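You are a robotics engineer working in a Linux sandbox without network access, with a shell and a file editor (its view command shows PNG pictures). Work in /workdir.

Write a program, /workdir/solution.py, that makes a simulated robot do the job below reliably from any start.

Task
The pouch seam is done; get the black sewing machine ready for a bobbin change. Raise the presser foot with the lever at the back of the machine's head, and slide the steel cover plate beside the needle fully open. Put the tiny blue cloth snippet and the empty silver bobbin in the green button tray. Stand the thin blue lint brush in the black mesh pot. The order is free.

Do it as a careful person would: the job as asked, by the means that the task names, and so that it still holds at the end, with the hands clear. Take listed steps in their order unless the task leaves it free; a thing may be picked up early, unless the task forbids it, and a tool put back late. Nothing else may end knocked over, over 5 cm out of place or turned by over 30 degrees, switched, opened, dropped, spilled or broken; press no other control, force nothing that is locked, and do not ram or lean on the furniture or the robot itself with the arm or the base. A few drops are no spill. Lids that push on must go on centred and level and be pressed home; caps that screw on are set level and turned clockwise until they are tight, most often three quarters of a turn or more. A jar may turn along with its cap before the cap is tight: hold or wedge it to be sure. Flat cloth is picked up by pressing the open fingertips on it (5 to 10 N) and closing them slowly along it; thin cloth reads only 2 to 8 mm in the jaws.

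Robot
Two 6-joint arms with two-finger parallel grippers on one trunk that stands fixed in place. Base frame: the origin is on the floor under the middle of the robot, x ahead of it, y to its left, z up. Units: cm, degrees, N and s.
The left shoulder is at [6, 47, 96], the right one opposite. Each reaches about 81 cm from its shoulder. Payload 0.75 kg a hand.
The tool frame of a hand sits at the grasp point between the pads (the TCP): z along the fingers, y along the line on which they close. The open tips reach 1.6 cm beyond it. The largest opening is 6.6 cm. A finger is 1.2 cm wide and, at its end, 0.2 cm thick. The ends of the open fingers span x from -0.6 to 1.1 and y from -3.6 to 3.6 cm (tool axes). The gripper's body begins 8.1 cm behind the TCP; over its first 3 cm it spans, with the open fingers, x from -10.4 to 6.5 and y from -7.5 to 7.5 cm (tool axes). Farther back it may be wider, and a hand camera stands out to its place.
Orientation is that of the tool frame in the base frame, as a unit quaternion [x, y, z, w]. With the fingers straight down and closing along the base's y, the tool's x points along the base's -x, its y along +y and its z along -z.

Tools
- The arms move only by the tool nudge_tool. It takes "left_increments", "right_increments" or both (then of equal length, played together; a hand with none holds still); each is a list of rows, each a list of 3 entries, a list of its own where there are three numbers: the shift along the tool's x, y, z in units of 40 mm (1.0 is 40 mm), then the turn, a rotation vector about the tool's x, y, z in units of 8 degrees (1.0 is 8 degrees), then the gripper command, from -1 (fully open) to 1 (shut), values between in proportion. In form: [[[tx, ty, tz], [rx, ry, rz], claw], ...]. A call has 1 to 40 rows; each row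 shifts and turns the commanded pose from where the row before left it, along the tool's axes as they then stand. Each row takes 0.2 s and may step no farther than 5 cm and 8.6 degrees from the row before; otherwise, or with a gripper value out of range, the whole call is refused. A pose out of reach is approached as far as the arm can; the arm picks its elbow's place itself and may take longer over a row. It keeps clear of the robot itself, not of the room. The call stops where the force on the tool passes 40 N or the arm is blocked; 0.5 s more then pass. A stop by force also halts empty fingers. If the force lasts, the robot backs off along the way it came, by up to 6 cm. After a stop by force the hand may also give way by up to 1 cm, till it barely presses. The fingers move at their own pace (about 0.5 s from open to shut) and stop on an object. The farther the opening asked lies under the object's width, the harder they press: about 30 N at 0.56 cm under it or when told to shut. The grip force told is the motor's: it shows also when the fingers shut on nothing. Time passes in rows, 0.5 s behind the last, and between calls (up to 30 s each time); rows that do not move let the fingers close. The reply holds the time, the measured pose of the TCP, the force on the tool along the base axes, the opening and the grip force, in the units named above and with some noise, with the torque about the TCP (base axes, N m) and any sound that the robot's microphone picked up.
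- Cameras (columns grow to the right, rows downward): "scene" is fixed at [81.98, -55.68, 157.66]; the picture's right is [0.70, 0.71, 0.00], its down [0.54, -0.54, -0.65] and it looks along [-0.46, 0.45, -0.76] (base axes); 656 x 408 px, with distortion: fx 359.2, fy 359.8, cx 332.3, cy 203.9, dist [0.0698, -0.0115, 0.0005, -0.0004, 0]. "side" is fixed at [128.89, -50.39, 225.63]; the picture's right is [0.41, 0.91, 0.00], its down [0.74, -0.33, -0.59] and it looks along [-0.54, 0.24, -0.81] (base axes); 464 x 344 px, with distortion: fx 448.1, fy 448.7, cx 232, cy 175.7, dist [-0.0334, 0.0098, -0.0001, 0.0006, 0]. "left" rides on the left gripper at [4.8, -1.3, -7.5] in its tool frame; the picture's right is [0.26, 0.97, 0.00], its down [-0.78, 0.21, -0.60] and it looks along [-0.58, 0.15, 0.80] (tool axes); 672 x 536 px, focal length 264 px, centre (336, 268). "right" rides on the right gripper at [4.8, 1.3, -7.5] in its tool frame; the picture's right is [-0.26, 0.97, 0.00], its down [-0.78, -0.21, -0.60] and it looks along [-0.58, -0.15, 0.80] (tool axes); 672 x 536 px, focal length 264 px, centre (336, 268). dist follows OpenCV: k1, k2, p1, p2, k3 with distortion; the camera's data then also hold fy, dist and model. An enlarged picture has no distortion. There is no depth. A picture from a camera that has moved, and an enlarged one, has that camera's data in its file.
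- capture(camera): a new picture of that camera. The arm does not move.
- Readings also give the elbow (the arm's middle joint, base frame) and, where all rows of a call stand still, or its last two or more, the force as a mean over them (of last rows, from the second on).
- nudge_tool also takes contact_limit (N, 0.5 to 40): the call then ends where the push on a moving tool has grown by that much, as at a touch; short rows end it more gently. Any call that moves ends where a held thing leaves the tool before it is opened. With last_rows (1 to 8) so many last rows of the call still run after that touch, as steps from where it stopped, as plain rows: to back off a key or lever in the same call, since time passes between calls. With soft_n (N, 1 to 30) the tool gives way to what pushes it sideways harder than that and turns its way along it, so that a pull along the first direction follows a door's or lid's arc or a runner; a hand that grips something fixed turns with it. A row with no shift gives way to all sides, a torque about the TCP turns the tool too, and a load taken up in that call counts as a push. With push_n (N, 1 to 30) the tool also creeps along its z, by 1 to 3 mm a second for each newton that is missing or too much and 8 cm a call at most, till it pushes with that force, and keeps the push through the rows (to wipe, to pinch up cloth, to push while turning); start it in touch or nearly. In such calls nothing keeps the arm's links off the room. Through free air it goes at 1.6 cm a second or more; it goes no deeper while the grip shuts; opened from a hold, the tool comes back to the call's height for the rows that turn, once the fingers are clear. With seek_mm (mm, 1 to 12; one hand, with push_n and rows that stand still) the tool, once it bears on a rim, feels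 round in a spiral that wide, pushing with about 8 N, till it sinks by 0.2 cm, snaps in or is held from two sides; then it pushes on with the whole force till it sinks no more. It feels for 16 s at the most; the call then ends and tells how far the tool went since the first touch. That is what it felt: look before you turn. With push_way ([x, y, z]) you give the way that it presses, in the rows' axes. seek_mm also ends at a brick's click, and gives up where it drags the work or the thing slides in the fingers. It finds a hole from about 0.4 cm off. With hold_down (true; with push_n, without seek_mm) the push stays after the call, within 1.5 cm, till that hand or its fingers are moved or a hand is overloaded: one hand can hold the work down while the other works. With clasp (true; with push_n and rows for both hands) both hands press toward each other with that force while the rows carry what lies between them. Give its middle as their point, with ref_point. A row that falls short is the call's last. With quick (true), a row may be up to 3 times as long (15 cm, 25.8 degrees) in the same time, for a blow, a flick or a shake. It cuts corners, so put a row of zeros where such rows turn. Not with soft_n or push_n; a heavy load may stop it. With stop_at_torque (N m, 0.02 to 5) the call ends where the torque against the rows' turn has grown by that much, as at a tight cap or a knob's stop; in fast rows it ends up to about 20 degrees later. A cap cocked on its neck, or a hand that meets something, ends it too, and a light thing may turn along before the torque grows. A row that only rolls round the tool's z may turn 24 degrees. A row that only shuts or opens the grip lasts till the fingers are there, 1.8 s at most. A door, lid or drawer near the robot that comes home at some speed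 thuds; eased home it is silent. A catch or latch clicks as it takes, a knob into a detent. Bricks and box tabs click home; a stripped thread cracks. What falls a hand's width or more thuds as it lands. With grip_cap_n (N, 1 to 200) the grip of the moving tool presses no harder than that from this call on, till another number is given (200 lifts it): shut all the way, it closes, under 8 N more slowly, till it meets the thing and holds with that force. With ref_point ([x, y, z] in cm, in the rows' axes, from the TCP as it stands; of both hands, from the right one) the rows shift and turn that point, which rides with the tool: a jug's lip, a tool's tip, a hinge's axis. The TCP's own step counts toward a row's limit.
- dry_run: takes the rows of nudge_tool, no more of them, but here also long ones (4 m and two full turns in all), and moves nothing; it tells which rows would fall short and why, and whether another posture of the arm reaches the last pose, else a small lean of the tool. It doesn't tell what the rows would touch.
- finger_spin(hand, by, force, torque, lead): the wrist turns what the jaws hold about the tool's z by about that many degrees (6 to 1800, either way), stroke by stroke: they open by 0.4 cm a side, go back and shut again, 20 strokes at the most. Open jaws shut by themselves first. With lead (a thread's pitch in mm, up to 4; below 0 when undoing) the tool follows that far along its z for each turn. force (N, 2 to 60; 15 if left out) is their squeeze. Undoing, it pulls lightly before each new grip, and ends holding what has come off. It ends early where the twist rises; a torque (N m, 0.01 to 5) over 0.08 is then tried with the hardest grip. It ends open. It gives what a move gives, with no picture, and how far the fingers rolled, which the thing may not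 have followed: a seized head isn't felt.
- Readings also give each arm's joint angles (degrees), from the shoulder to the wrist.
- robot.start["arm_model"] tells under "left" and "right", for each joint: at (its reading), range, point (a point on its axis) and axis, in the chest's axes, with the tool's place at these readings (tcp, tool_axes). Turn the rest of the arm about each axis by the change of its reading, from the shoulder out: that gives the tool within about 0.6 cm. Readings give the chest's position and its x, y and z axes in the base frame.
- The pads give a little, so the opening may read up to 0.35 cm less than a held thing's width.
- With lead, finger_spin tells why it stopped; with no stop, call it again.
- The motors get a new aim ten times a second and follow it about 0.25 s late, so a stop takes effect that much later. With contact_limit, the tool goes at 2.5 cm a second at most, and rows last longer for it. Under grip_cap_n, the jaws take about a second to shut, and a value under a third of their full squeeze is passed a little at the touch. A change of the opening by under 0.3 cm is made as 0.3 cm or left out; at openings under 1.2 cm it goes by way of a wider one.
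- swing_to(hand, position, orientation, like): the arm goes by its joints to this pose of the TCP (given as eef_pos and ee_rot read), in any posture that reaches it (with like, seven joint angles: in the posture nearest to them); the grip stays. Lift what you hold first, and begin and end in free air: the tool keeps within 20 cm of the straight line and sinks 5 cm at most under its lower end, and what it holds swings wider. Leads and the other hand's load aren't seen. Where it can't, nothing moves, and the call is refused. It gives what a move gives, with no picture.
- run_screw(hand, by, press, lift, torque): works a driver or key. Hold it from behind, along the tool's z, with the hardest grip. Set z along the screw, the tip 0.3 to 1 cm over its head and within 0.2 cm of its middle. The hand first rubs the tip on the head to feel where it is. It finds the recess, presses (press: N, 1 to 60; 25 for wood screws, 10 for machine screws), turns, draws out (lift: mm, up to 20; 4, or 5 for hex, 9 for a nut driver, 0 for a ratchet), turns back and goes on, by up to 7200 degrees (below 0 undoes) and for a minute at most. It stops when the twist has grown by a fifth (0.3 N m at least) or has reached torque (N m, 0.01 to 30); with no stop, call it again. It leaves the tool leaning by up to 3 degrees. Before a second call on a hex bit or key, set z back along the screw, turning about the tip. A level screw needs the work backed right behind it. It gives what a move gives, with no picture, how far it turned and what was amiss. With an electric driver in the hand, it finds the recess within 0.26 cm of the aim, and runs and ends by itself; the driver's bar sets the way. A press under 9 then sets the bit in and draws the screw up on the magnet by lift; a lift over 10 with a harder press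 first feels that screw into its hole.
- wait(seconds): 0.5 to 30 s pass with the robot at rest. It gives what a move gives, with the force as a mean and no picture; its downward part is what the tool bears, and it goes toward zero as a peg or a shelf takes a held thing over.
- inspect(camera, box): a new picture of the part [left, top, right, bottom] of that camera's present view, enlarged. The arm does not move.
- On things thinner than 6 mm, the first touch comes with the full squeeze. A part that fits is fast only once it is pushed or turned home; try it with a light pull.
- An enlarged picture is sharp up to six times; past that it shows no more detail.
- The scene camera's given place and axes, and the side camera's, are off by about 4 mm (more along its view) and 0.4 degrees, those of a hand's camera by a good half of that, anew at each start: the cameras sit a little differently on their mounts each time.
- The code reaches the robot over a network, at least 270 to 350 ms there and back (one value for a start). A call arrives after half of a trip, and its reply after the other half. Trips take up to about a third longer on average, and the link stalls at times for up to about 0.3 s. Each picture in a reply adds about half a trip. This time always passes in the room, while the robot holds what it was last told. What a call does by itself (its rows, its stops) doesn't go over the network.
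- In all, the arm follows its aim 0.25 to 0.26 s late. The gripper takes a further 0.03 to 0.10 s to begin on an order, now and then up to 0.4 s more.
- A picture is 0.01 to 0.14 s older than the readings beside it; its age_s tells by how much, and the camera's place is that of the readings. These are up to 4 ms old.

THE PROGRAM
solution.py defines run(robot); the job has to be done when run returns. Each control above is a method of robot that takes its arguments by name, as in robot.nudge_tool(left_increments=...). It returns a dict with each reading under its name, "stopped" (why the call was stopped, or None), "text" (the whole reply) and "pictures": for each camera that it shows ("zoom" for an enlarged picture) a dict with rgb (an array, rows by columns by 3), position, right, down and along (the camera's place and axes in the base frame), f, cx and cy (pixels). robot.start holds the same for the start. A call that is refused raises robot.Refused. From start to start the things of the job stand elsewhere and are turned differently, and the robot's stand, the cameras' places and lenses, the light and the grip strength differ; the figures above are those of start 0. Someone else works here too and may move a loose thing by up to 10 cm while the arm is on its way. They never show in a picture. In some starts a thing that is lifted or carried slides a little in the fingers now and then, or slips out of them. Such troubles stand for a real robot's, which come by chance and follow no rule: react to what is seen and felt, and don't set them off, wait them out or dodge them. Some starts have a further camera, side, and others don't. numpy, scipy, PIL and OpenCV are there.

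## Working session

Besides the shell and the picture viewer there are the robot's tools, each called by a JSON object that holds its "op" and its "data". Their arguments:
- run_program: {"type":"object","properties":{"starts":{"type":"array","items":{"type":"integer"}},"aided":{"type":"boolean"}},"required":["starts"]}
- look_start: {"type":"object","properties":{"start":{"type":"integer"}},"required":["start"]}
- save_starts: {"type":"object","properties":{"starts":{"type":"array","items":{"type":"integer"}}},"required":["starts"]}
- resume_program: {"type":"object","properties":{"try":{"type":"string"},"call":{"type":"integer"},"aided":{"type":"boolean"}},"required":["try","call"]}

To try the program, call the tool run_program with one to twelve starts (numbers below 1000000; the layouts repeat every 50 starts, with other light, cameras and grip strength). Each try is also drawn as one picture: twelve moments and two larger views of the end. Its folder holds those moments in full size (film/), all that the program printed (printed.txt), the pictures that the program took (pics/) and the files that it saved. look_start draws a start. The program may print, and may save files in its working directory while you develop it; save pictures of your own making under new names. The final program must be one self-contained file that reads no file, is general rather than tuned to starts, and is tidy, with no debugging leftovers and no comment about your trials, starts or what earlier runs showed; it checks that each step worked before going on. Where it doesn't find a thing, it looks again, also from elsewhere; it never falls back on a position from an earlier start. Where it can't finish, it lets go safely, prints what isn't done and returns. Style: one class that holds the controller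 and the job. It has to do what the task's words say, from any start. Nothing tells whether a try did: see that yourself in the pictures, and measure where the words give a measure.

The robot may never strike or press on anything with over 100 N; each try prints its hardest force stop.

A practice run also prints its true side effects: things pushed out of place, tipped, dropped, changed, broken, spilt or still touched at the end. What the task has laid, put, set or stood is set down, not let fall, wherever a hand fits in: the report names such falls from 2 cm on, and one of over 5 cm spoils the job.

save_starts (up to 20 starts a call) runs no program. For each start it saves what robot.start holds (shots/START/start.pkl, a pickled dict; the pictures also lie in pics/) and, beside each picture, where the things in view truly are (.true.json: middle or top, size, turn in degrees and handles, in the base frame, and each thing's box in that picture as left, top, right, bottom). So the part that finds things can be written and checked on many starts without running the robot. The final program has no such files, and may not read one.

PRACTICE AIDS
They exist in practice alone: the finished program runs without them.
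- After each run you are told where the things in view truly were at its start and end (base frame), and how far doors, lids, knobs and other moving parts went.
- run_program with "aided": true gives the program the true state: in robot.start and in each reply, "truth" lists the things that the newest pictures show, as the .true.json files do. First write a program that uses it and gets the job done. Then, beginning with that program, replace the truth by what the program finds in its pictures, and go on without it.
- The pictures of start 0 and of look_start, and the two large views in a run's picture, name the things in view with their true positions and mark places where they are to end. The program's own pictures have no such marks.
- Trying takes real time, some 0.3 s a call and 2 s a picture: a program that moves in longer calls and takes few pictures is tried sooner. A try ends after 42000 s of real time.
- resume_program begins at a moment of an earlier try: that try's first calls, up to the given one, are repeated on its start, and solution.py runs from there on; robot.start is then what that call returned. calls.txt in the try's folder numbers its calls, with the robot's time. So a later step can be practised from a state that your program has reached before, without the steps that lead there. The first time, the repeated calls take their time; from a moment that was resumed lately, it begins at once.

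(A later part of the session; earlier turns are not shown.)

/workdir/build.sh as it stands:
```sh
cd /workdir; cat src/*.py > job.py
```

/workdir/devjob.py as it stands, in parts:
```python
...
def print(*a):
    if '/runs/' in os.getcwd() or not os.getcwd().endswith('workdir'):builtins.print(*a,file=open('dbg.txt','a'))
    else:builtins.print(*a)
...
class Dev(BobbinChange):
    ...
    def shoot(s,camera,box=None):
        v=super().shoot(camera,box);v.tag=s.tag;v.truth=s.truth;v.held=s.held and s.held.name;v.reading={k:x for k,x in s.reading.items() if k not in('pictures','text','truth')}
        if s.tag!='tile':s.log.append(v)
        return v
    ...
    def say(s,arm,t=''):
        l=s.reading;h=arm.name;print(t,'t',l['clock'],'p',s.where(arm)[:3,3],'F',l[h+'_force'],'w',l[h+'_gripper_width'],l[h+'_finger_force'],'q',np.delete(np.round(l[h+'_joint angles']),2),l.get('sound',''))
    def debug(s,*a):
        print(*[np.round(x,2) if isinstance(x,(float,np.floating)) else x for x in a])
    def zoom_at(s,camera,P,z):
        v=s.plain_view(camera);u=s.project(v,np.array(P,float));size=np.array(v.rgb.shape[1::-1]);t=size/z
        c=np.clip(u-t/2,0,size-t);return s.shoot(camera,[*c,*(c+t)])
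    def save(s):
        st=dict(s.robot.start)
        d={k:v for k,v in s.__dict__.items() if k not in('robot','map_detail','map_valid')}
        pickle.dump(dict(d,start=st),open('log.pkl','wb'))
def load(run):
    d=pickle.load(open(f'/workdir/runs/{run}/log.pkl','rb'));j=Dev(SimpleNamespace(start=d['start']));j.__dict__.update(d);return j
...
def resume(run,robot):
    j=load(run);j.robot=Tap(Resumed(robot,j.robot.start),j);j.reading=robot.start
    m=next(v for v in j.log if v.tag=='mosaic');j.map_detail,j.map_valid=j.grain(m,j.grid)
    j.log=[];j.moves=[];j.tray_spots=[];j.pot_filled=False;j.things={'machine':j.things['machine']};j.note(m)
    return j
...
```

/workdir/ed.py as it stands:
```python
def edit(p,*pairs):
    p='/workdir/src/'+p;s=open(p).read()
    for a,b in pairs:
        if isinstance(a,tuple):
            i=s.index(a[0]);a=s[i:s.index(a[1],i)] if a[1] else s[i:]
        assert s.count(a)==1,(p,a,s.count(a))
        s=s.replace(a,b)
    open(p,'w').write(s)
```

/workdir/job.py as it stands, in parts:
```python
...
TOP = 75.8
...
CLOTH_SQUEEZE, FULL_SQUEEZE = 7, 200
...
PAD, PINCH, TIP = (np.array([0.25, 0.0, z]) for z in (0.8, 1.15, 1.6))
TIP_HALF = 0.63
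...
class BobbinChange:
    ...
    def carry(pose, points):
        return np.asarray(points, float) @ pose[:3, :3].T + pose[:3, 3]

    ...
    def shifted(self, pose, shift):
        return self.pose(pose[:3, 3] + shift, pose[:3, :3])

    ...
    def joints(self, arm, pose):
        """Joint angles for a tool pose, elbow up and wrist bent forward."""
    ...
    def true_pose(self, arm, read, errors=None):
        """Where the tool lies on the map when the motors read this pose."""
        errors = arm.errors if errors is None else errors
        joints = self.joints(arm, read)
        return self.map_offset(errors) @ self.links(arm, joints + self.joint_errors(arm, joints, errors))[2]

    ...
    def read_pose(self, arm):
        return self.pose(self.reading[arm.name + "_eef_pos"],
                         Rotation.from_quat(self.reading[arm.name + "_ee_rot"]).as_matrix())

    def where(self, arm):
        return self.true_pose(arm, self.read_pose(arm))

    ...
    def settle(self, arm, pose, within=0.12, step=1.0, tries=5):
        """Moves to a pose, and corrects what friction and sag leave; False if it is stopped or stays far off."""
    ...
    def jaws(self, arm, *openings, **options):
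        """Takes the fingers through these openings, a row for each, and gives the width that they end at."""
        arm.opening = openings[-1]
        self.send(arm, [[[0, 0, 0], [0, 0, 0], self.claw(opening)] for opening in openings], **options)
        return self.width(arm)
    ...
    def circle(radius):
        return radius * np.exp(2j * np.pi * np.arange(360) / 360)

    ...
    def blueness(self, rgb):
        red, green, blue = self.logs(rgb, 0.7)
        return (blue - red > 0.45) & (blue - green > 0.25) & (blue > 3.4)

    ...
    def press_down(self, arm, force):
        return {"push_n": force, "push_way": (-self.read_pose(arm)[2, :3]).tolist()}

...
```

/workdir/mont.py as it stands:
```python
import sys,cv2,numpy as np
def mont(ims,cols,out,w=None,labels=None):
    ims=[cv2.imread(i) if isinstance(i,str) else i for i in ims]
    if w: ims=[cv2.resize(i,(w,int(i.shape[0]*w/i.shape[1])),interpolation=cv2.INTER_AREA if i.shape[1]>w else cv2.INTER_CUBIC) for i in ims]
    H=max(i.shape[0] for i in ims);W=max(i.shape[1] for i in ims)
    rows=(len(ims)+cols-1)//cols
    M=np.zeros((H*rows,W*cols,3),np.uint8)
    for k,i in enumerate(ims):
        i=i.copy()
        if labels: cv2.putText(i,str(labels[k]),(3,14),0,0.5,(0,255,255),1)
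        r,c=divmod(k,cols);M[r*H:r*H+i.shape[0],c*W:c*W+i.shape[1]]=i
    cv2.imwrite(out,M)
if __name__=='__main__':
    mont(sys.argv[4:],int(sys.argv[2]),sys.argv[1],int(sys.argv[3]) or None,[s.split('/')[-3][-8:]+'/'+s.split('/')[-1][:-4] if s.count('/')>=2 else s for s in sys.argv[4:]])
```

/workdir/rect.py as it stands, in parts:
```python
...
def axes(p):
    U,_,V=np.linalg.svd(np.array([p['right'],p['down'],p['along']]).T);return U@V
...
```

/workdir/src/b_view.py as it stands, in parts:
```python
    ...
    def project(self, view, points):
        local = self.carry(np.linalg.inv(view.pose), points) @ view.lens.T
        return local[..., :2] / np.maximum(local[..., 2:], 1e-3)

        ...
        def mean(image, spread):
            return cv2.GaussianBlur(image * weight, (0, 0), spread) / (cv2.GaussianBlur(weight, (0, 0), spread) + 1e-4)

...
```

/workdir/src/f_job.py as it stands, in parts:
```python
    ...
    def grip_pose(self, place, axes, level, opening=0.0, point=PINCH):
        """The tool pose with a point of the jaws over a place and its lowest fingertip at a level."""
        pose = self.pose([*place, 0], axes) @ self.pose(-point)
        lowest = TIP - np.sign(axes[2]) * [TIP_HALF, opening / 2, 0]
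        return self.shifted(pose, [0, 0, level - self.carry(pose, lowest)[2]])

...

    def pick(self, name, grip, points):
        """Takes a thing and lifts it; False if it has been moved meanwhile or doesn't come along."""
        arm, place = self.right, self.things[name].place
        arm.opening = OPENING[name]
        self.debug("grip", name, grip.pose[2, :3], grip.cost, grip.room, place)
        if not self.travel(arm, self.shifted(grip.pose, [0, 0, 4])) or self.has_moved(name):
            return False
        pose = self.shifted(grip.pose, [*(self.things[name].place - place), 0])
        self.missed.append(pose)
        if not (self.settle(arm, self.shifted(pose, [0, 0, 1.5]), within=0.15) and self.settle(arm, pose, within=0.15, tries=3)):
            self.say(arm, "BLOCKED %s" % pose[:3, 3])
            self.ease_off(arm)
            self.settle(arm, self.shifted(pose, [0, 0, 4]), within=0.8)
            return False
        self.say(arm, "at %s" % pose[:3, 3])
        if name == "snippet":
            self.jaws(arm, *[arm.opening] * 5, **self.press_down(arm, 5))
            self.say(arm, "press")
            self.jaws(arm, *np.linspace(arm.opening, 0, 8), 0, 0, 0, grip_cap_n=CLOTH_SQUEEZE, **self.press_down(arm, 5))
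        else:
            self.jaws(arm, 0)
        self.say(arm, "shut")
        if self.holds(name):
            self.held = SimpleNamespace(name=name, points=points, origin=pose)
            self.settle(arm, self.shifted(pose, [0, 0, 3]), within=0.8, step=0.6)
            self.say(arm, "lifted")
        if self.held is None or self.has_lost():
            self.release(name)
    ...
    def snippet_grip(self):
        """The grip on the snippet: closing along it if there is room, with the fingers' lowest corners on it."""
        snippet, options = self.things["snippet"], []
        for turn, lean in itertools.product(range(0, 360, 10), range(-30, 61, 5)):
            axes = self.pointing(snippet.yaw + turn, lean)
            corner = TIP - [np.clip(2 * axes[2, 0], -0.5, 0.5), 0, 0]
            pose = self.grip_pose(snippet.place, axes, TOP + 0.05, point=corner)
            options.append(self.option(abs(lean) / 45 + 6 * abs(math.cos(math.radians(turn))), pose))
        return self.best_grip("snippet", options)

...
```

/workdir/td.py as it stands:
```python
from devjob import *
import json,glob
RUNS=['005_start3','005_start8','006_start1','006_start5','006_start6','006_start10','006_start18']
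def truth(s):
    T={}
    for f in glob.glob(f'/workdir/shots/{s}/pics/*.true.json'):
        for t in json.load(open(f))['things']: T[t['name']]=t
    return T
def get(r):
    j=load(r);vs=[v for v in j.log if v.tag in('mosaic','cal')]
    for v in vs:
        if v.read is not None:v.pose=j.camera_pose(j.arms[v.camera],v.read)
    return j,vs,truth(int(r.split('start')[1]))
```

{"op": "resume_program", "data": {"try": "021_start12", "call": 64, "aided": true}}

```text
start 12: the program ran to its end; ended at 192 s after 24 calls; force stops 0; side effects: none; picture: runs/022_start12/film.png
truly, at the start (base frame, cm): presser foot lever middle [39.9, 20.3, 83.9], turned to -0.0 degrees (shut 0.0, open 80.0); slide plate middle [45.0, 15.6, 75.9], slid to 0.0 (shut 0.0, open 5.2); cloth snippet middle [42.2, -2.9, 76.0], its own corners [[42.8, -3.7, 75.8], [42.5, -1.6, 75.8], [41.7, -1.5, 76.0], [41.8, -4.0, 76.2]], 100% lying open; button tray middle [57.9, 1.3, 77.2], turned 60.0 degrees; empty bobbin middle [53.7, -9.1, 76.4], turned 174.0 degrees; lint brush middle [39.4, -20.7, 76.2], turned 64.0 degrees; pen pot middle [60.8, -29.1, 80.7], turned 81.0 degrees; foot pressure screw middle [43.2, 20.4, 95.6], turned to 0.0 degrees (shut -180.0, open 180.0); thread take-up lever middle [45.0, 18.7, 92.0], slid to -0.0 (shut -3.5, open 1.2); thread tension dial middle [43.1, 17.8, 86.1], turned to 0.0 degrees (shut -120.0, open 120.0); needle bar middle [44.6, 20.1, 86.5], slid to 0.77 (shut -0.3, open 2.9); presser foot middle [43.4, 20.0, 81.6], slid to -0.0 (shut 0.0, open 1.0); navy thread spool middle [45.0, 41.8, 96.8], turned 90.0 degrees; bobbin winder lever middle [41.9, 46.2, 95.4], turned to 0.0 degrees (shut 0.0, open 50.0); winder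 spindle middle [46.2, 45.8, 95.0], turned to 0.0 degrees (shut 0.0, open 360.0); button middle [54.1, 0.2, 76.4], turned -83.0 degrees
truly, at the end (base frame, cm): presser foot lever middle [39.9, 20.3, 83.9], turned to -0.0 degrees (shut 0.0, open 80.0); slide plate middle [45.0, 15.6, 75.9], slid to 0.0 (shut 0.0, open 5.2); cloth snippet middle [41.8, -2.8, 76.1], its own corners [[42.3, -2.8, 75.9], [42.0, -2.1, 75.9], [41.2, -1.9, 75.9], [41.6, -3.6, 75.9]], 81% lying open; button tray middle [57.9, 1.3, 77.2], turned 60.0 degrees; empty bobbin middle [53.7, -9.1, 76.4], turned 174.0 degrees; lint brush middle [39.4, -20.7, 76.2], turned 64.0 degrees; pen pot middle [60.8, -29.1, 80.7], turned 81.0 degrees; button middle [54.1, 0.2, 76.4], turned -83.0 degrees; table leaf middle [47.9, -15.1, 74.9], turned to -0.0 degrees (shut 0.0, open 119.0); button middle [56.8, -1.7, 76.4], turned 166.0 degrees; button middle [55.9, 2.0, 76.4], turned -46.0 degrees; button middle [57.9, 0.4, 76.4], turned -157.0 degrees; button middle [58.8, -2.9, 76.4], turned 55.0 degrees; button middle [57.2, 5.2, 76.5], turned -9.0 degrees; button middle [59.1, 2.4, 76.5], turned -120.0 degrees; button middle [60.0, -0.8, 76.4], turned 92.0 degrees
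truly, parts that move: presser foot lever turns from 0 (shut) to 80 (open) degrees: -0 at the start, -0 to -0 on the way, -0 at the end; slide plate slides from 0 (shut) to 52 (open) mm: 0 at the start, 0 to 0 on the way, 0 at the end; foot pressure screw turns from -180 (shut) to 180 (open) degrees: 0 at the start, 0 to 0 on the way, 0 at the end; thread take-up lever slides from -35 (shut) to 12 (open) mm: -0 at the start, -0 to -0 on the way, -0 at the end; thread tension dial turns from -120 (shut) to 120 (open) degrees: 0 at the start, 0 to 0 on the way, 0 at the end; needle bar slides from -3 (shut) to 29 (open) mm: 7.7 at the start, 7.7 to 7.7 on the way, 7.7 at the end; presser foot slides from 0 (shut) to 10 (open) mm: -0 at the start, -0 to -0 on the way, -0 at the end; bobbin winder lever turns from 0 (shut) to 50 (open) degrees: 0 at the start, 0 to 0 on the way, 0 at the end
```

```bash
cd /workdir; cut -c1-130 runs/022_start12/dbg.txt
```

```text
begin t 148.4 p [43.14 -3.61 77.84] F [-2.2, -6.2, 7.9] w 2.24 0.1 q [ 56.  49.  69. -20.  51.  62.] 
press t 151.3 p [43.17 -3.53 77.84] F [-6.6, -11.2, 10.8] w 2.24 0.0 q [ 56.  50.  69. -20.  51.  62.] 
shut t 155.9 p [43.1  -3.31 77.83] F [-4.5, -8.8, 10.3] w 0.04 30.2 q [ 56.  50.  69. -20.  51.  62.] 
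lifted t 158.0 p [42.88 -3.58 80.23] F [13.2, 19.2, -8.1] w 0.0 29.5 q [ 56.  47.  69. -19.  54.  61.] 
[([41.4, -3.0, 78.4], 0.68)]
moved t 160.2 p [47.9  -3.88 83.27] F [-17.4, -20.5, -0.3] w 0.0 30.1 q [ 51.  51.  55. -16.  63.  52.] 
[([46.5, -3.3, 81.5], 0.65)]
down t 162.4 p [43.31 -3.4  78.35] F [14.0, 19.7, -8.1] w 0.0 29.6 q [ 56.  49.  68. -20.  52.  62.] 
open 0.35 t 163.9 p [43.2  -3.42 78.32] F [5.4, 6.0, -6.9] w 0.42 0.1 q [ 56.  49.  69. -21.  52.  62.] 
open 0.7 t 165.3 p [43.24 -3.42 78.39] F [6.4, 7.6, -7.3] w 0.61 0.0 q [ 56.  49.  69. -21.  52.  62.] 
open 1.1 t 167.0 p [43.26 -3.4  78.44] F [6.0, 7.2, -5.7] w 1.1 0.0 q [ 56.  49.  69. -21.  52.  62.] 
open 1.8 t 168.6 p [43.18 -3.4  78.46] F [0.2, -0.8, -6.7] w 1.79 0.1 q [ 56.  49.  69. -21.  52.  62.] 
[([41.8, -2.8, 76.1], 0.81)]
empty 0.3 0.23 0.0
empty 2 2.01 0.1
empty 0.15 0.23 0.1
empty 2 2.01 0.1
empty 0.1 0.0 22.3
empty 2 2.01 0.1
empty 0.05 0.0 23.9
empty 2 2.01 0.2
empty 0.02 0.0 23.5
empty 2 2.01 0.1
empty 0.0 0.0 23.6
```

```bash
cd /workdir; cat > solution.py <<'EOF'
import sys
sys.path.insert(0,'/workdir')
from devjob import *
def run(robot):
    j=resume('021_start12',robot);arm=j.right;arm.opening=2.2
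    def snap():
        j.tag='snap'
        P=j.carry(j.where(arm),TIP)
        j.zoom_at('right',P,5);j.zoom_at('scene',P,6)
        j.debug([(t['centre'],t['own_corners']) for t in j.truth or [] if t['name']=='cloth snippet'])
    try:
        j.say(arm,'begin');pose=j.where(arm);snap()
        j.jaws(arm,*[arm.opening]*5,**j.press_down(arm,5));j.say(arm,'press');snap()
        for a,b in ((2.2,1.4),(1.4,0.7),(0.7,0)):
            j.jaws(arm,*np.linspace(a,b,4)[1:],b,grip_cap_n=7,**j.press_down(arm,5));j.say(arm,'shut');snap()
        j.settle(arm,j.shifted(pose,[0,0,3]),within=0.8,step=0.6);j.say(arm,'lifted');snap()
    finally:
        j.save()
EOF
cat > t21.py <<'EOF'
from td import *
from mont import mont
j=load(sys.argv[1])
vs=[v for v in j.log if v.tag=='snap']
ims=[np.ascontiguousarray(v.rgb[...,::-1]) for v in vs if v.camera=='right']
sc=[np.ascontiguousarray(v.rgb[104:304,200:456,::-1]) for v in vs if v.camera!='right']
mont(ims+sc,len(ims),'v/snap.png',260)
EOF
```

```text
(no output)
```

{"op": "resume_program", "data": {"try": "021_start12", "call": 64, "aided": true}}

```text
start 12: the program ran to its end; ended at 166 s after 17 calls; force stops 0; side effects: snippet is still touched; picture: runs/023_start12/film.png
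truly, at the start (base frame, cm): presser foot lever middle [39.9, 20.3, 83.9], turned to -0.0 degrees (shut 0.0, open 80.0); slide plate middle [45.0, 15.6, 75.9], slid to 0.0 (shut 0.0, open 5.2); cloth snippet middle [42.2, -2.9, 76.0], its own corners [[42.8, -3.7, 75.8], [42.5, -1.6, 75.8], [41.7, -1.5, 76.0], [41.8, -4.0, 76.2]], 100% lying open; button tray middle [57.9, 1.3, 77.2], turned 60.0 degrees; empty bobbin middle [53.7, -9.1, 76.4], turned 174.0 degrees; lint brush middle [39.4, -20.7, 76.2], turned 64.0 degrees; pen pot middle [60.8, -29.1, 80.7], turned 81.0 degrees; foot pressure screw middle [43.2, 20.4, 95.6], turned to 0.0 degrees (shut -180.0, open 180.0); thread take-up lever middle [45.0, 18.7, 92.0], slid to -0.0 (shut -3.5, open 1.2); thread tension dial middle [43.1, 17.8, 86.1], turned to 0.0 degrees (shut -120.0, open 120.0); needle bar middle [44.6, 20.1, 86.5], slid to 0.77 (shut -0.3, open 2.9); presser foot middle [43.4, 20.0, 81.6], slid to -0.0 (shut 0.0, open 1.0); navy thread spool middle [45.0, 41.8, 96.8], turned 90.0 degrees; bobbin winder lever middle [41.9, 46.2, 95.4], turned to 0.0 degrees (shut 0.0, open 50.0); winder spindle middle [46.2, 45.8, 95.0], turned to 0.0 degrees (shut 0.0, open 360.0); button middle [54.1, 0.2, 76.4], turned -83.0 degrees
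truly, at the end (base frame, cm): presser foot lever middle [39.9, 20.3, 83.9], turned to -0.0 degrees (shut 0.0, open 80.0); slide plate middle [45.0, 15.6, 75.9], slid to 0.0 (shut 0.0, open 5.2); cloth snippet middle [41.6, -3.1, 78.2], its own corners [[42.0, -3.1, 78.1], [41.9, -2.7, 77.9], [41.1, -2.4, 77.8], [41.2, -3.8, 78.0]], 70% lying open; button tray middle [57.9, 1.3, 77.2], turned 60.0 degrees; empty bobbin middle [53.7, -9.1, 76.4], turned 174.0 degrees; lint brush middle [39.4, -20.7, 76.2], turned 64.0 degrees; pen pot middle [60.8, -29.1, 80.7], turned 81.0 degrees; button middle [54.1, 0.2, 76.4], turned -83.0 degrees; table leaf middle [47.9, -15.1, 74.9], turned to -0.0 degrees (shut 0.0, open 119.0); button middle [55.9, 2.0, 76.4], turned -46.0 degrees; button middle [56.8, -1.7, 76.4], turned 166.0 degrees; button middle [57.9, 0.4, 76.4], turned -157.0 degrees; button middle [58.8, -2.9, 76.4], turned 55.0 degrees; button middle [57.2, 5.2, 76.5], turned -9.0 degrees; button middle [59.1, 2.4, 76.5], turned -120.0 degrees; button middle [60.0, -0.8, 76.4], turned 92.0 degrees
truly, parts that move: presser foot lever turns from 0 (shut) to 80 (open) degrees: -0 at the start, -0 to -0 on the way, -0 at the end; slide plate slides from 0 (shut) to 52 (open) mm: 0 at the start, 0 to 0 on the way, 0 at the end; foot pressure screw turns from -180 (shut) to 180 (open) degrees: 0 at the start, 0 to 0 on the way, 0 at the end; thread take-up lever slides from -35 (shut) to 12 (open) mm: -0 at the start, -0 to -0 on the way, -0 at the end; thread tension dial turns from -120 (shut) to 120 (open) degrees: 0 at the start, 0 to 0 on the way, 0 at the end; needle bar slides from -3 (shut) to 29 (open) mm: 7.7 at the start, 7.7 to 7.7 on the way, 7.7 at the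 end; presser foot slides from 0 (shut) to 10 (open) mm: -0 at the start, -0 to -0 on the way, -0 at the end; bobbin winder lever turns from 0 (shut) to 50 (open) degrees: 0 at the start, 0 to 0 on the way, 0 at the end
```

```bash
cd /workdir; cut -c1-130 runs/023_start12/dbg.txt; python t21.py 023_start12
```

```text
begin t 148.4 p [43.14 -3.61 77.84] F [-2.2, -6.2, 7.9] w 2.24 0.1 q [ 56.  49.  69. -20.  51.  62.] 
[([42.0, -3.0, 75.9], [[42.5, -3.8, 75.8], [42.2, -1.7, 75.8], [41.4, -1.6, 75.9], [41.4, -4.2, 75.9]])]
press t 152.4 p [43.2  -3.45 77.83] F [-1.8, -3.5, 10.2] w 2.24 0.1 q [ 56.  50.  69. -20.  51.  62.] 
[([42.0, -2.8, 75.9], [[42.5, -3.7, 75.8], [42.3, -1.5, 75.8], [41.4, -1.5, 75.9], [41.5, -4.1, 75.9]])]
shut t 155.5 p [43.13 -3.33 77.83] F [-4.2, -6.7, 9.1] w 1.41 0.2 q [ 56.  50.  69. -20.  51.  62.] 
[([41.8, -2.7, 76.0], [[42.3, -3.1, 75.8], [42.2, -1.9, 75.8], [41.4, -1.5, 75.8], [41.4, -3.8, 75.9]])]
shut t 158.4 p [43.12 -3.29 77.82] F [1.4, 2.0, 10.5] w 0.65 0.8 q [ 56.  50.  69. -20.  51.  62.] 
[([41.8, -2.7, 76.0], [[42.3, -2.7, 75.8], [42.2, -2.2, 75.8], [41.4, -1.8, 75.8], [41.4, -3.4, 75.8]])]
shut t 161.6 p [43.11 -3.24 77.83] F [-8.4, -11.8, 10.0] w 0.08 26.8 q [ 56.  50.  69. -20.  51.  62.] 
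[([41.8, -2.7, 76.0], [[42.2, -2.6, 75.8], [42.3, -2.4, 75.8], [41.5, -2.1, 75.8], [41.5, -3.3, 75.9]])]
lifted t 164.7 p [42.94 -3.67 80.07] F [11.4, 16.7, -7.5] w 0.08 25.9 q [ 56.  47.  69. -20.  54.  61.] 
[([41.6, -3.1, 78.2], [[42.0, -3.1, 78.1], [41.9, -2.7, 77.9], [41.1, -2.4, 77.8], [41.2, -3.8, 78.0]])]
```

View /workdir/v/snap.png

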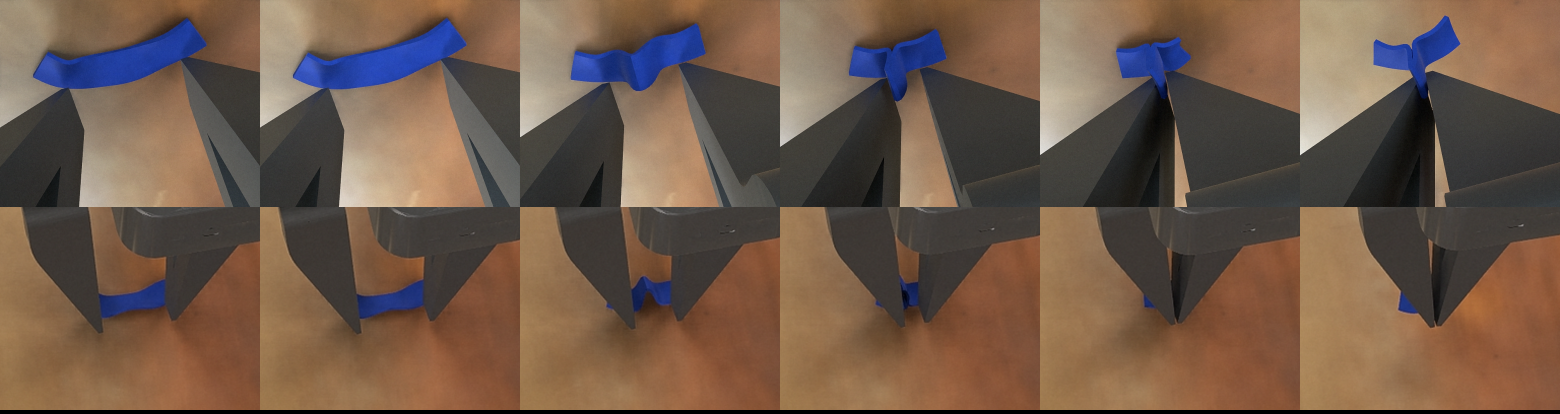

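```bash
cd /workdir; sed -n 1,75p src/b_view.py; cat > t22.py <<'EOF'
from td import *
from mont import mont
j=load(sys.argv[1])
v=[v for v in j.log if v.tag=='snap' and v.camera=='right'][1]
P=j.true_pose(j.right,v.read)
im=np.ascontiguousarray(v.rgb[...,::-1])
for x in (-0.38,0.25,0.88):
  for y in (-1.12,1.12):
    u=j.project(v,j.carry(P,[x,y,1.6]));cv2.circle(im,tuple(int(a) for a in u),3,(0,0,255),-1)
cv2.imwrite('v/a.png',im)
c=j.carry(P,[0.88,0,1.6]);print(c)
fw=np.r_[P[:2,0],0];fw/=np.linalg.norm(fw)
ac=np.arange(-1.5,1.51,0.05)
pts=np.array([[c+a*fw+b*P[:3,1]+[0,0,0.1] for b in np.linspace(-.7,.7,8)] for a in ac])
px=j.project(v,pts).reshape(len(ac),-1,2).astype(np.float32)
b=cv2.remap(j.blueness(v.rgb).astype(np.uint8),px,None,cv2.INTER_NEAREST).mean(1)
print(np.c_[ac,b][b>0].T,(ac*b).sum()/b.sum())
EOF
python t22.py 023_start12
```

```text
    # ------------------------------------------------------------ pictures

    def stated_pose(self, picture):
        left, _, right = np.linalg.svd(np.array([picture["right"], picture["down"], picture["along"]]).T)
        return self.pose(picture["position"], left @ right)

    def camera_pose(self, arm, read, errors=None):
        errors = arm.errors if errors is None else errors
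        return self.true_pose(arm, read, errors) @ arm.mount @ self.small_pose(errors[9:15])

    def make_view(self, camera, picture):
        """A picture with its lens and its pose on the map."""
        lens = np.array([[picture["f"], 0, picture["cx"] - 0.5],
                         [0, picture.get("fy", picture["f"]), picture["cy"] - 0.5], [0, 0, 1]])
        view = SimpleNamespace(camera=camera, rgb=np.ascontiguousarray(picture["rgb"], np.uint8), lens=lens,
                               pose=self.stated_pose(picture), read=None)
        if camera in self.arms:
            arm = self.arms[camera]
            view.read = view.pose @ np.linalg.inv(arm.mount)
            view.pose = self.camera_pose(arm, view.read)
        return view

    def shoot(self, camera, box=None):
        if box is None:
            return self.make_view(camera, self.robot.capture(camera=camera)["pictures"][camera])
        reply = self.robot.inspect(camera=camera, box=[int(round(edge)) for edge in box])
        return self.make_view(camera, reply["pictures"]["zoom"])

    def plain_view(self, camera):
        """The whole field of a camera as it stands now, without a new picture."""
        view = self.make_view(camera, self.robot.start["pictures"][camera])
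        if camera in self.arms:
            view.pose = self.camera_pose(self.arms[camera], self.read_pose(self.arms[camera]))
        return view

    def project(self, view, points):
        local = self.carry(np.linalg.inv(view.pose), points) @ view.lens.T
        return local[..., :2] / np.maximum(local[..., 2:], 1e-3)

    def ground(self, view, pixels, height, pose=None):
        """Where the rays through these pixels meet a level plane."""
        pose = view.pose if pose is None else pose
        rays = np.c_[pixels, np.ones(len(pixels))] @ (pose[:3, :3] @ np.linalg.inv(view.lens)).T
        return pose[:2, 3] + rays[:, :2] * (height - pose[2, 3]) / np.minimum(rays[:, 2:], -1e-3)

    @staticmethod
    def make_grid(low, high, cell):
        """A level raster: its rows run along x, its columns along y."""
        low = np.array(low, float)
        rows, columns = np.ceil((np.array(high) - low) / cell).astype(int) + 1
        return SimpleNamespace(low=low, cell=cell, shape=(rows, columns),
                               x=low[0] + cell * np.arange(rows)[:, None],
                               y=low[1] + cell * np.arange(columns)[None, :])

    def flatten(self, view, image, grid, height):
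        """An image of a view as seen straight from above, true for things at this height."""
        cells = np.array([[0, grid.cell, grid.low[0]], [grid.cell, 0, grid.low[1]], [0, 0, height], [0, 0, 1]])
        warp = view.lens @ (np.linalg.inv(view.pose) @ cells)[:3]
        flat = cv2.warpPerspective(image, warp, grid.shape[::-1], flags=cv2.INTER_LINEAR | cv2.WARP_INVERSE_MAP)
        depth = warp[2, 0] * np.arange(grid.shape[1]) + warp[2, 1] * np.arange(grid.shape[0])[:, None] + warp[2, 2]
        flat[depth < 1] = 0
        return flat

    def covered(self, view, grid, height):
        inside = np.zeros(view.rgb.shape[:2], np.float32)
        inside[2:-2, 2:-2] = 1
        return self.flatten(view, inside, grid, height) > 0.99

    def mosaic(self, camera, zoom=3.5):
        """One sharp view of the work area, joined from enlargements of a fixed camera."""
        plain = self.plain_view(camera)
        size = np.array(plain.rgb.shape[1::-1])
        area = self.make_grid(*WORK_AREA, 2.0)
        spots = np.stack(np.broadcast_arrays(area.x, area.y, TOP), axis=-1).reshape(-1, 3)
        pixels = self.project(plain, spots)
[42.87 -3.49 76.01]
[[-0.05  0.    0.05  0.1   0.15  0.2   0.25  0.3   0.35  0.4   0.45  0.5   0.55  0.6   0.65  0.7   0.75]
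 [ 0.5   0.75  1.    1.    1.    1.    1.    1.    1.    1.    1.    1.    1.    1.    1.    1.    1.  ]] 0.3676923076923093
```

View /workdir/v/a.png

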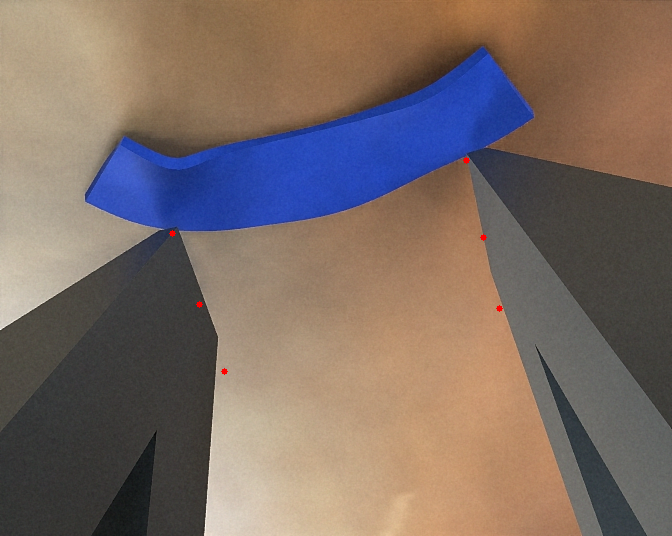

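```bash
cd /workdir; cat > /tmp/e2.py <<'EOF'
import sys;sys.path.insert(0,'/workdir')
from ed import edit
edit('f_job.py',
('''            corner = TIP - [np.clip(2 * axes[2, 0], -0.5, 0.5), 0, 0]
            pose = self.grip_pose(snippet.place, axes, TOP + 0.05, point=corner)
''','''            pose = self.grip_pose(snippet.place, axes, TOP + 0.05, point=self.cloth_point(axes))
'''),
('''        """The grip on the snippet: closing along it if there is room, with the fingers' lowest corners on it."""''',
'''        """The grip on the snippet, closing along it if there is room."""'''),
('''            self.jaws(arm, *[arm.opening] * 5, **self.press_down(arm, 5))
            self.say(arm, "press")
            self.jaws(arm, *np.linspace(arm.opening, 0, 8), 0, 0, 0, grip_cap_n=CLOTH_SQUEEZE, **self.press_down(arm, 5))
''','''            self.pinch_cloth()
'''),
('''    def pick(self, name, grip, points):''','''    @staticmethod
    def cloth_point(axes):
        """The point of the fingertips to set on cloth: their middle, or nearer their low corners if they lean."""
        return TIP + [0.15 - np.clip(axes[2, 0], -0.22, 0.22), 0, 0]

    def cloth_miss(self):
        """The level shift that would bring the pressed fingertips onto the cloth that shows between them."""
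        view, pose = self.shoot("right"), self.where(self.right)
        point = self.carry(pose, self.cloth_point(pose))
        point[2] = self.carry(pose, TIP)[2] - TIP_HALF * abs(pose[2, 0]) + 0.1
        across, steps = np.cross(pose[:3, 1], [0, 0, 1]), np.linspace(-1.2, 1.2, 49)
        pixels = self.project(view, [[point + step * across + along * pose[:3, 1] for step in steps]
                                     for along in np.linspace(-0.7, 0.7, 8)])
        blue = cv2.remap(self.blueness(view.rgb).astype(np.float32), pixels.astype(np.float32), None, cv2.INTER_LINEAR)
        return across * (blue * steps).sum() / max(blue.sum(), 20)

    def pinch_cloth(self):
        """Presses the fingertips on the snippet, anew if they came down on its edge, and draws them together."""
        arm = self.right
        for tries_left in (2, 1, 0):
            self.jaws(arm, *[arm.opening] * 5, **self.press_down(arm, 5))
            here, miss = self.where(arm), self.cloth_miss()
            self.say(arm, "press miss %s" % miss)
            if np.linalg.norm(miss) < 0.22 or not tries_left:
                break
            for shift, within in (([0, 0, 0.8], 0.4), (miss + [0, 0, 0.8], 0.1), (miss + [0, 0, 0.1], 0.1)):
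                self.settle(arm, self.shifted(here, shift), within=within, tries=3)
        self.jaws(arm, *np.linspace(arm.opening, 0, 8), 0, 0, 0, grip_cap_n=CLOTH_SQUEEZE, **self.press_down(arm, 5))

    def pick(self, name, grip, points):'''))
EOF
python /tmp/e2.py; sh build.sh; cat > solution.py <<'EOF'
import sys
sys.path.insert(0,'/workdir')
from devjob import *
def run(robot):
    j=resume('021_start12',robot);arm=j.right;arm.opening=2.2
    def snap():
        j.tag='snap'
        P=j.carry(j.where(arm),TIP)
        j.zoom_at('right',P,5);j.zoom_at('scene',P,6)
        j.debug([(t['centre'],t['own_corners']) for t in j.truth or [] if t['name']=='cloth snippet'])
    try:
        j.say(arm,'begin');pose=j.where(arm)
        j.pinch_cloth();j.say(arm,'shut');snap()
        j.settle(arm,j.shifted(pose,[0,0,3]),within=0.8,step=0.6);j.say(arm,'lifted');snap()
    finally:
        j.save()
EOF
```

```text
(no output)
```

{"op": "resume_program", "data": {"try": "021_start12", "call": 64}}

```text
start 12: the program ran to its end; ended at 185 s after 30 calls; force stops 0; side effects: none; picture: runs/024_start12/film.png
truly, at the start (base frame, cm): presser foot lever middle [39.9, 20.3, 83.9], turned to -0.0 degrees (shut 0.0, open 80.0); slide plate middle [45.0, 15.6, 75.9], slid to 0.0 (shut 0.0, open 5.2); cloth snippet middle [42.2, -2.9, 76.0], its own corners [[42.8, -3.7, 75.8], [42.5, -1.6, 75.8], [41.7, -1.5, 76.0], [41.8, -4.0, 76.2]], 100% lying open; button tray middle [57.9, 1.3, 77.2], turned 60.0 degrees; empty bobbin middle [53.7, -9.1, 76.4], turned 174.0 degrees; lint brush middle [39.4, -20.7, 76.2], turned 64.0 degrees; pen pot middle [60.8, -29.1, 80.7], turned 81.0 degrees; foot pressure screw middle [43.2, 20.4, 95.6],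 turned to 0.0 degrees (shut -180.0, open 180.0); thread take-up lever middle [45.0, 18.7, 92.0], slid to -0.0 (shut -3.5, open 1.2); thread tension dial middle [43.1, 17.8, 86.1], turned to 0.0 degrees (shut -120.0, open 120.0); needle bar middle [44.6, 20.1, 86.5], slid to 0.77 (shut -0.3, open 2.9); presser foot middle [43.4, 20.0, 81.6], slid to -0.0 (shut 0.0, open 1.0); navy thread spool middle [45.0, 41.8, 96.8], turned 90.0 degrees; bobbin winder lever middle [41.9, 46.2, 95.4], turned to 0.0 degrees (shut 0.0, open 50.0); winder spindle middle [46.2, 45.8, 95.0], turned to 0.0 degrees (shut 0.0, open 360.0); button middle [54.1, 0.2, 76.4], turned -83.0 degrees
truly, at the end (base frame, cm): presser foot lever middle [39.9, 20.3, 83.9], turned to -0.0 degrees (shut 0.0, open 80.0); slide plate middle [45.0, 15.6, 75.9], slid to 0.0 (shut 0.0, open 5.2); cloth snippet middle [41.7, -2.6, 76.0], its own corners [[42.2, -3.4, 75.8], [42.1, -1.3, 75.8], [41.3, -1.2, 76.0], [41.2, -3.8, 76.1]], 100% lying open; button tray middle [57.9, 1.3, 77.2], turned 60.0 degrees; empty bobbin middle [53.7, -9.1, 76.4], turned 174.0 degrees; lint brush middle [39.4, -20.7, 76.2], turned 64.0 degrees; pen pot middle [60.8, -29.1, 80.7], turned 81.0 degrees; button middle [54.1, 0.2, 76.4], turned -83.0 degrees; table leaf middle [47.9, -15.1, 74.9], turned to -0.0 degrees (shut 0.0, open 119.0); button middle [55.9, 2.0, 76.4], turned -46.0 degrees; button middle [56.8, -1.7, 76.4], turned 166.0 degrees; button middle [57.9, 0.4, 76.4], turned -157.0 degrees; button middle [58.8, -2.9, 76.4], turned 55.0 degrees; button middle [57.2, 5.2, 76.5], turned -9.0 degrees; button middle [59.1, 2.4, 76.5], turned -120.0 degrees; button middle [60.0, -0.8, 76.4], turned 92.0 degrees
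truly, parts that move: presser foot lever turns from 0 (shut) to 80 (open) degrees: -0 at the start, -0 to -0 on the way, -0 at the end; slide plate slides from 0 (shut) to 52 (open) mm: 0 at the start, 0 to 0 on the way, 0 at the end; foot pressure screw turns from -180 (shut) to 180 (open) degrees: 0 at the start, 0 to 0 on the way, 0 at the end; thread take-up lever slides from -35 (shut) to 12 (open) mm: -0 at the start, -0 to -0 on the way, -0 at the end; thread tension dial turns from -120 (shut) to 120 (open) degrees: 0 at the start, 0 to 0 on the way, 0 at the end; needle bar slides from -3 (shut) to 29 (open) mm: 7.7 at the start, 7.7 to 7.7 on the way, 7.7 at the end; presser foot slides from 0 (shut) to 10 (open) mm: -0 at the start, -0 to -0 on the way, -0 at the end; bobbin winder lever turns from 0 (shut) to 50 (open) degrees: 0 at the start, 0 to 0 on the way, 0 at the end
```

```bash
cd /workdir; cut -c1-130 runs/024_start12/dbg.txt
```

```text
begin t 148.4 p [43.14 -3.61 77.84] F [-2.2, -6.2, 7.9] w 2.24 0.1 q [ 56.  49.  69. -20.  51.  62.] 
press miss [-0.64 -0.03  0.  ] t 151.2 p [43.17 -3.53 77.85] F [-3.2, -6.1, 9.7] w 2.24 0.0 q [ 56.  49.  69. -20.  51.  62.] 
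press miss [-0.33 -0.02  0.  ] t 162.1 p [42.79 -3.05 77.99] F [1.5, 2.3, 3.6] w 2.24 0.1 q [ 56.  49.  71. -21.  49.  64.] 
press miss [-0.69 -0.03  0.  ] t 174.5 p [42.78 -2.59 78.22] F [-6.8, -10.3, 4.3] w 2.24 0.1 q [ 57.  48.  71. -22.  47.  66.] 
shut t 178.7 p [42.99 -2.23 77.85] F [-7.3, -11.1, 10.6] w 0.0 20.4 q [ 57.  49.  71. -23.  46.  66.] 
[]
lifted t 183.9 p [43.06 -3.73 80.89] F [7.9, 11.0, -7.1] w 0.0 20.9 q [ 56.  46.  69. -19.  55.  60.] 
[]
```

```bash
cd /workdir; cat > t23.py <<'EOF'
from td import *
j=load(sys.argv[1]);t0,t1=map(float,sys.argv[2:4])
for m in j.moves:
    if t0<=m[4]['clock']<=t1:
        arm=j.arms[m[0]]
        j.reading=m[3];a=j.where(arm);qa=j.joints(arm,j.read_pose(arm));j.reading=m[4];b=j.where(arm);qb=j.joints(arm,j.read_pose(arm))
        cmd=a[:3,:3]@np.sum([r[0] for r in m[1]],axis=0)*4
        print(m[4]['clock'],len(m[1]),'push' if 'push_n' in m[2] else '    ','cmd',cmd,'->',b[:3,3],'dq',qb-qa,'F',m[4][m[0]+'_force'])
print(j.right.lag)
EOF
python t23.py 024_start12 0 180
```

```text
151.2 5 push cmd [0. 0. 0.] -> [43.17 -3.53 77.85] dq [-0.05 -0.05  0.08  0.18 -0.38 -0.21] F [-3.2, -6.1, 9.7]
152.8 1      cmd [0.38 0.52 3.32] -> [42.9  -3.49 77.91] dq [ 0.26 -0.07 -0.06  0.11  0.57 -0.13] F [7.4, 9.8, -7.8]
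153.9 1      cmd [ 0.23 -0.1   0.7 ] -> [42.87 -3.4  78.53] dq [-0.05 -0.65 -0.1   0.64  0.5  -0.48] F [7.7, 12.8, -8.3]
154.9 1      cmd [-0.64 -0.18 -0.21] -> [42.53 -3.71 78.55] dq [ 0.38 -0.8   1.71 -1.23 -0.58  1.28] F [13.4, 19.2, -7.0]
156.0 1      cmd [0.27 0.44 0.47] -> [42.58 -3.34 78.97] dq [-0.01 -0.55  0.28  0.37 -1.03 -0.21] F [8.4, 15.2, -7.3]
157.0 1      cmd [-0.58 -1.12 -2.99] -> [42.48 -3.78 78.46] dq [-0.12  0.61 -0.32  0.18  1.19 -0.13] F [-4.8, -5.7, 3.0]
158.1 1      cmd [ 0.05  0.44 -0.47] -> [42.46 -3.72 77.87] dq [-0.01  0.54  0.2  -0.03 -0.99  0.38] F [-7.6, -12.1, 6.0]
159.1 1      cmd [0.08 0.15 0.08] -> [42.6  -3.64 77.88] dq [ 0.02  0.16 -0.26 -0.39 -0.07  0.12] F [-9.8, -16.3, 6.0]
160.2 1      cmd [0.18 0.45 1.82] -> [42.56 -3.54 77.88] dq [ 0.09 -0.02  0.07 -0.08 -0.22  0.52] F [2.4, 1.5, -5.7]
162.1 5 push cmd [0. 0. 0.] -> [42.79 -3.05 77.99] dq [ 0.1   0.01  0.03 -0.61 -1.56  0.71] F [1.5, 2.3, 3.6]
163.8 1      cmd [0.08 0.1  1.58] -> [42.56 -3.39 77.87] dq [ 0.03  0.03  0.01  0.29  1.17 -0.44] F [1.2, 2.2, -4.7]
165.0 2      cmd [0.35 0.38 0.95] -> [42.63 -3.21 78.02] dq [ 0.03 -0.05 -0.17 -0.02 -0.2  -0.08] F [-0.8, -1.1, -7.5]
166.2 1      cmd [-0.01 -0.34  0.32] -> [42.69 -3.21 78.65] dq [-0.12 -0.98  0.65  0.14 -0.38  0.28] F [12.5, 19.3, -8.1]
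167.2 1      cmd [-0.32  0.26  0.16] -> [42.55 -3.14 78.7 ] dq [ 0.2  -0.12  0.15 -0.19 -0.02  0.32] F [7.6, 9.8, -7.9]
168.3 1      cmd [-0.08  0.06  0.09] -> [42.48 -3.   78.9 ] dq [ 0.28 -0.24  0.23 -0.69 -0.22  0.13] F [9.5, 12.4, -8.4]
169.5 1      cmd [-0.18 -0.67 -2.43] -> [42.53 -3.2  78.65] dq [-0.29  0.29 -0.25  0.75  0.39 -0.55] F [-11.7, -16.8, 3.2]
170.5 1      cmd [-0.33  0.08 -0.84] -> [42.55 -3.08 78.29] dq [-0.01  0.36  0.11 -0.07 -0.86  0.46] F [3.0, 3.0, 4.9]
171.6 1      cmd [-0.09  0.02 -0.2 ] -> [42.4  -3.11 77.91] dq [ 0.16  0.3   0.23 -0.29 -0.27  0.22] F [-5.9, -9.8, 4.6]
172.6 1      cmd [0.5  0.58 2.15] -> [42.46 -3.03 78.04] dq [ 0.15  0.09 -0.38 -0.51  0.4   0.46] F [-3.9, -6.2, -3.1]
174.5 5 push cmd [0. 0. 0.] -> [42.78 -2.59 78.22] dq [-0.02  0.03 -0.14 -0.51 -1.34  0.84] F [-6.8, -10.3, 4.3]
178.7 11 push cmd [0. 0. 0.] -> [42.99 -2.23 77.85] dq [ 0.1   0.64 -0.2  -0.88 -1.33  0.81] F [-7.3, -11.1, 10.6]
[0.1  1.33 0.22 0.11 0.13 0.14]
```

```bash
cd /workdir; cat > /tmp/e3.py <<'EOF'
import sys;sys.path.insert(0,'/workdir')
from ed import edit
edit('f_job.py',
('''            here, miss = self.where(arm), self.cloth_miss()
            self.say(arm, "press miss %s" % miss)
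            if np.linalg.norm(miss) < 0.22 or not tries_left:
                break
            for shift, within in (([0, 0, 0.8], 0.4), (miss + [0, 0, 0.8], 0.1), (miss + [0, 0, 0.1], 0.1)):
                self.settle(arm, self.shifted(here, shift), within=within, tries=3)
''','''            miss = self.cloth_miss()
            self.say(arm, "press miss %s" % miss)
            if np.linalg.norm(miss) < 0.25 or not tries_left:
                break
            pose = self.shifted(self.where(arm), miss - [0, 0, 0.05])
            self.settle(arm, self.shifted(self.where(arm), [0, 0, 4]), within=0.8)
            self.lower_to(pose)
'''),
('''        if not (self.settle(arm, self.shifted(pose, [0, 0, 1.5]), within=0.15) and self.settle(arm, pose, within=0.15, tries=3)):
''','''        if not self.lower_to(pose):
'''),
('''    @staticmethod
    def cloth_point(axes):''','''    def lower_to(self, pose):
        """Brings the right hand straight down to a pose; False if something is in the way."""
        return (self.settle(self.right, self.shifted(pose, [0, 0, 1.5]), within=0.15)
                and self.settle(self.right, pose, within=0.15, tries=3))

    @staticmethod
    def cloth_point(axes):'''))
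EOF
python /tmp/e3.py; sh build.sh
```

```text
(no output)
```

{"op": "resume_program", "data": {"try": "021_start12", "call": 64}}

```text
start 12: the program ran to its end; ended at 178 s after 18 calls; force stops 0; side effects: snippet is still touched; picture: runs/025_start12/film.png
truly, at the start (base frame, cm): presser foot lever middle [39.9, 20.3, 83.9], turned to -0.0 degrees (shut 0.0, open 80.0); slide plate middle [45.0, 15.6, 75.9], slid to 0.0 (shut 0.0, open 5.2); cloth snippet middle [42.2, -2.9, 76.0], its own corners [[42.8, -3.7, 75.8], [42.5, -1.6, 75.8], [41.7, -1.5, 76.0], [41.8, -4.0, 76.2]], 100% lying open; button tray middle [57.9, 1.3, 77.2], turned 60.0 degrees; empty bobbin middle [53.7, -9.1, 76.4], turned 174.0 degrees; lint brush middle [39.4, -20.7, 76.2], turned 64.0 degrees; pen pot middle [60.8, -29.1, 80.7], turned 81.0 degrees; foot pressure screw middle [43.2, 20.4, 95.6], turned to 0.0 degrees (shut -180.0, open 180.0); thread take-up lever middle [45.0, 18.7, 92.0], slid to -0.0 (shut -3.5, open 1.2); thread tension dial middle [43.1, 17.8, 86.1], turned to 0.0 degrees (shut -120.0, open 120.0); needle bar middle [44.6, 20.1, 86.5], slid to 0.77 (shut -0.3, open 2.9); presser foot middle [43.4, 20.0, 81.6], slid to -0.0 (shut 0.0, open 1.0); navy thread spool middle [45.0, 41.8, 96.8], turned 90.0 degrees; bobbin winder lever middle [41.9, 46.2, 95.4], turned to 0.0 degrees (shut 0.0, open 50.0); winder spindle middle [46.2, 45.8, 95.0], turned to 0.0 degrees (shut 0.0, open 360.0); button middle [54.1, 0.2, 76.4], turned -83.0 degrees
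truly, at the end (base frame, cm): presser foot lever middle [39.9, 20.3, 83.9], turned to -0.0 degrees (shut 0.0, open 80.0); slide plate middle [45.0, 15.6, 75.9], slid to 0.0 (shut 0.0, open 5.2); cloth snippet middle [42.3, -3.0, 78.5], its own corners [[42.9, -3.0, 78.4], [42.7, -2.9, 78.3], [41.9, -2.6, 78.2], [42.0, -3.6, 78.1]], 54% lying open; button tray middle [57.9, 1.3, 77.2], turned 60.0 degrees; empty bobbin middle [53.7, -9.1, 76.4], turned 174.0 degrees; lint brush middle [39.4, -20.7, 76.2], turned 64.0 degrees; pen pot middle [60.8, -29.1, 80.7], turned 81.0 degrees; button middle [54.1, 0.2, 76.4], turned -83.0 degrees; table leaf middle [47.9, -15.1, 74.9], turned to -0.0 degrees (shut 0.0, open 119.0); button middle [55.9, 2.0, 76.4], turned -46.0 degrees; button middle [56.8, -1.7, 76.4], turned 166.0 degrees; button middle [57.9, 0.4, 76.4], turned -157.0 degrees; button middle [58.8, -2.9, 76.4], turned 55.0 degrees; button middle [57.2, 5.2, 76.5], turned -9.0 degrees; button middle [59.1, 2.4, 76.5], turned -120.0 degrees; button middle [60.0, -0.8, 76.4], turned 92.0 degrees
truly, parts that move: presser foot lever turns from 0 (shut) to 80 (open) degrees: -0 at the start, -0 to -0 on the way, -0 at the end; slide plate slides from 0 (shut) to 52 (open) mm: 0 at the start, 0 to 0 on the way, 0 at the end; foot pressure screw turns from -180 (shut) to 180 (open) degrees: 0 at the start, 0 to 0 on the way, 0 at the end; thread take-up lever slides from -35 (shut) to 12 (open) mm: -0 at the start, -0 to -0 on the way, -0 at the end; thread tension dial turns from -120 (shut) to 120 (open) degrees: 0 at the start, 0 to 0 on the way, 0 at the end; needle bar slides from -3 (shut) to 29 (open) mm: 7.7 at the start, 7.7 to 7.7 on the way, 7.7 at the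 end; presser foot slides from 0 (shut) to 10 (open) mm: -0 at the start, -0 to -0 on the way, -0 at the end; bobbin winder lever turns from 0 (shut) to 50 (open) degrees: 0 at the start, 0 to 0 on the way, 0 at the end
```

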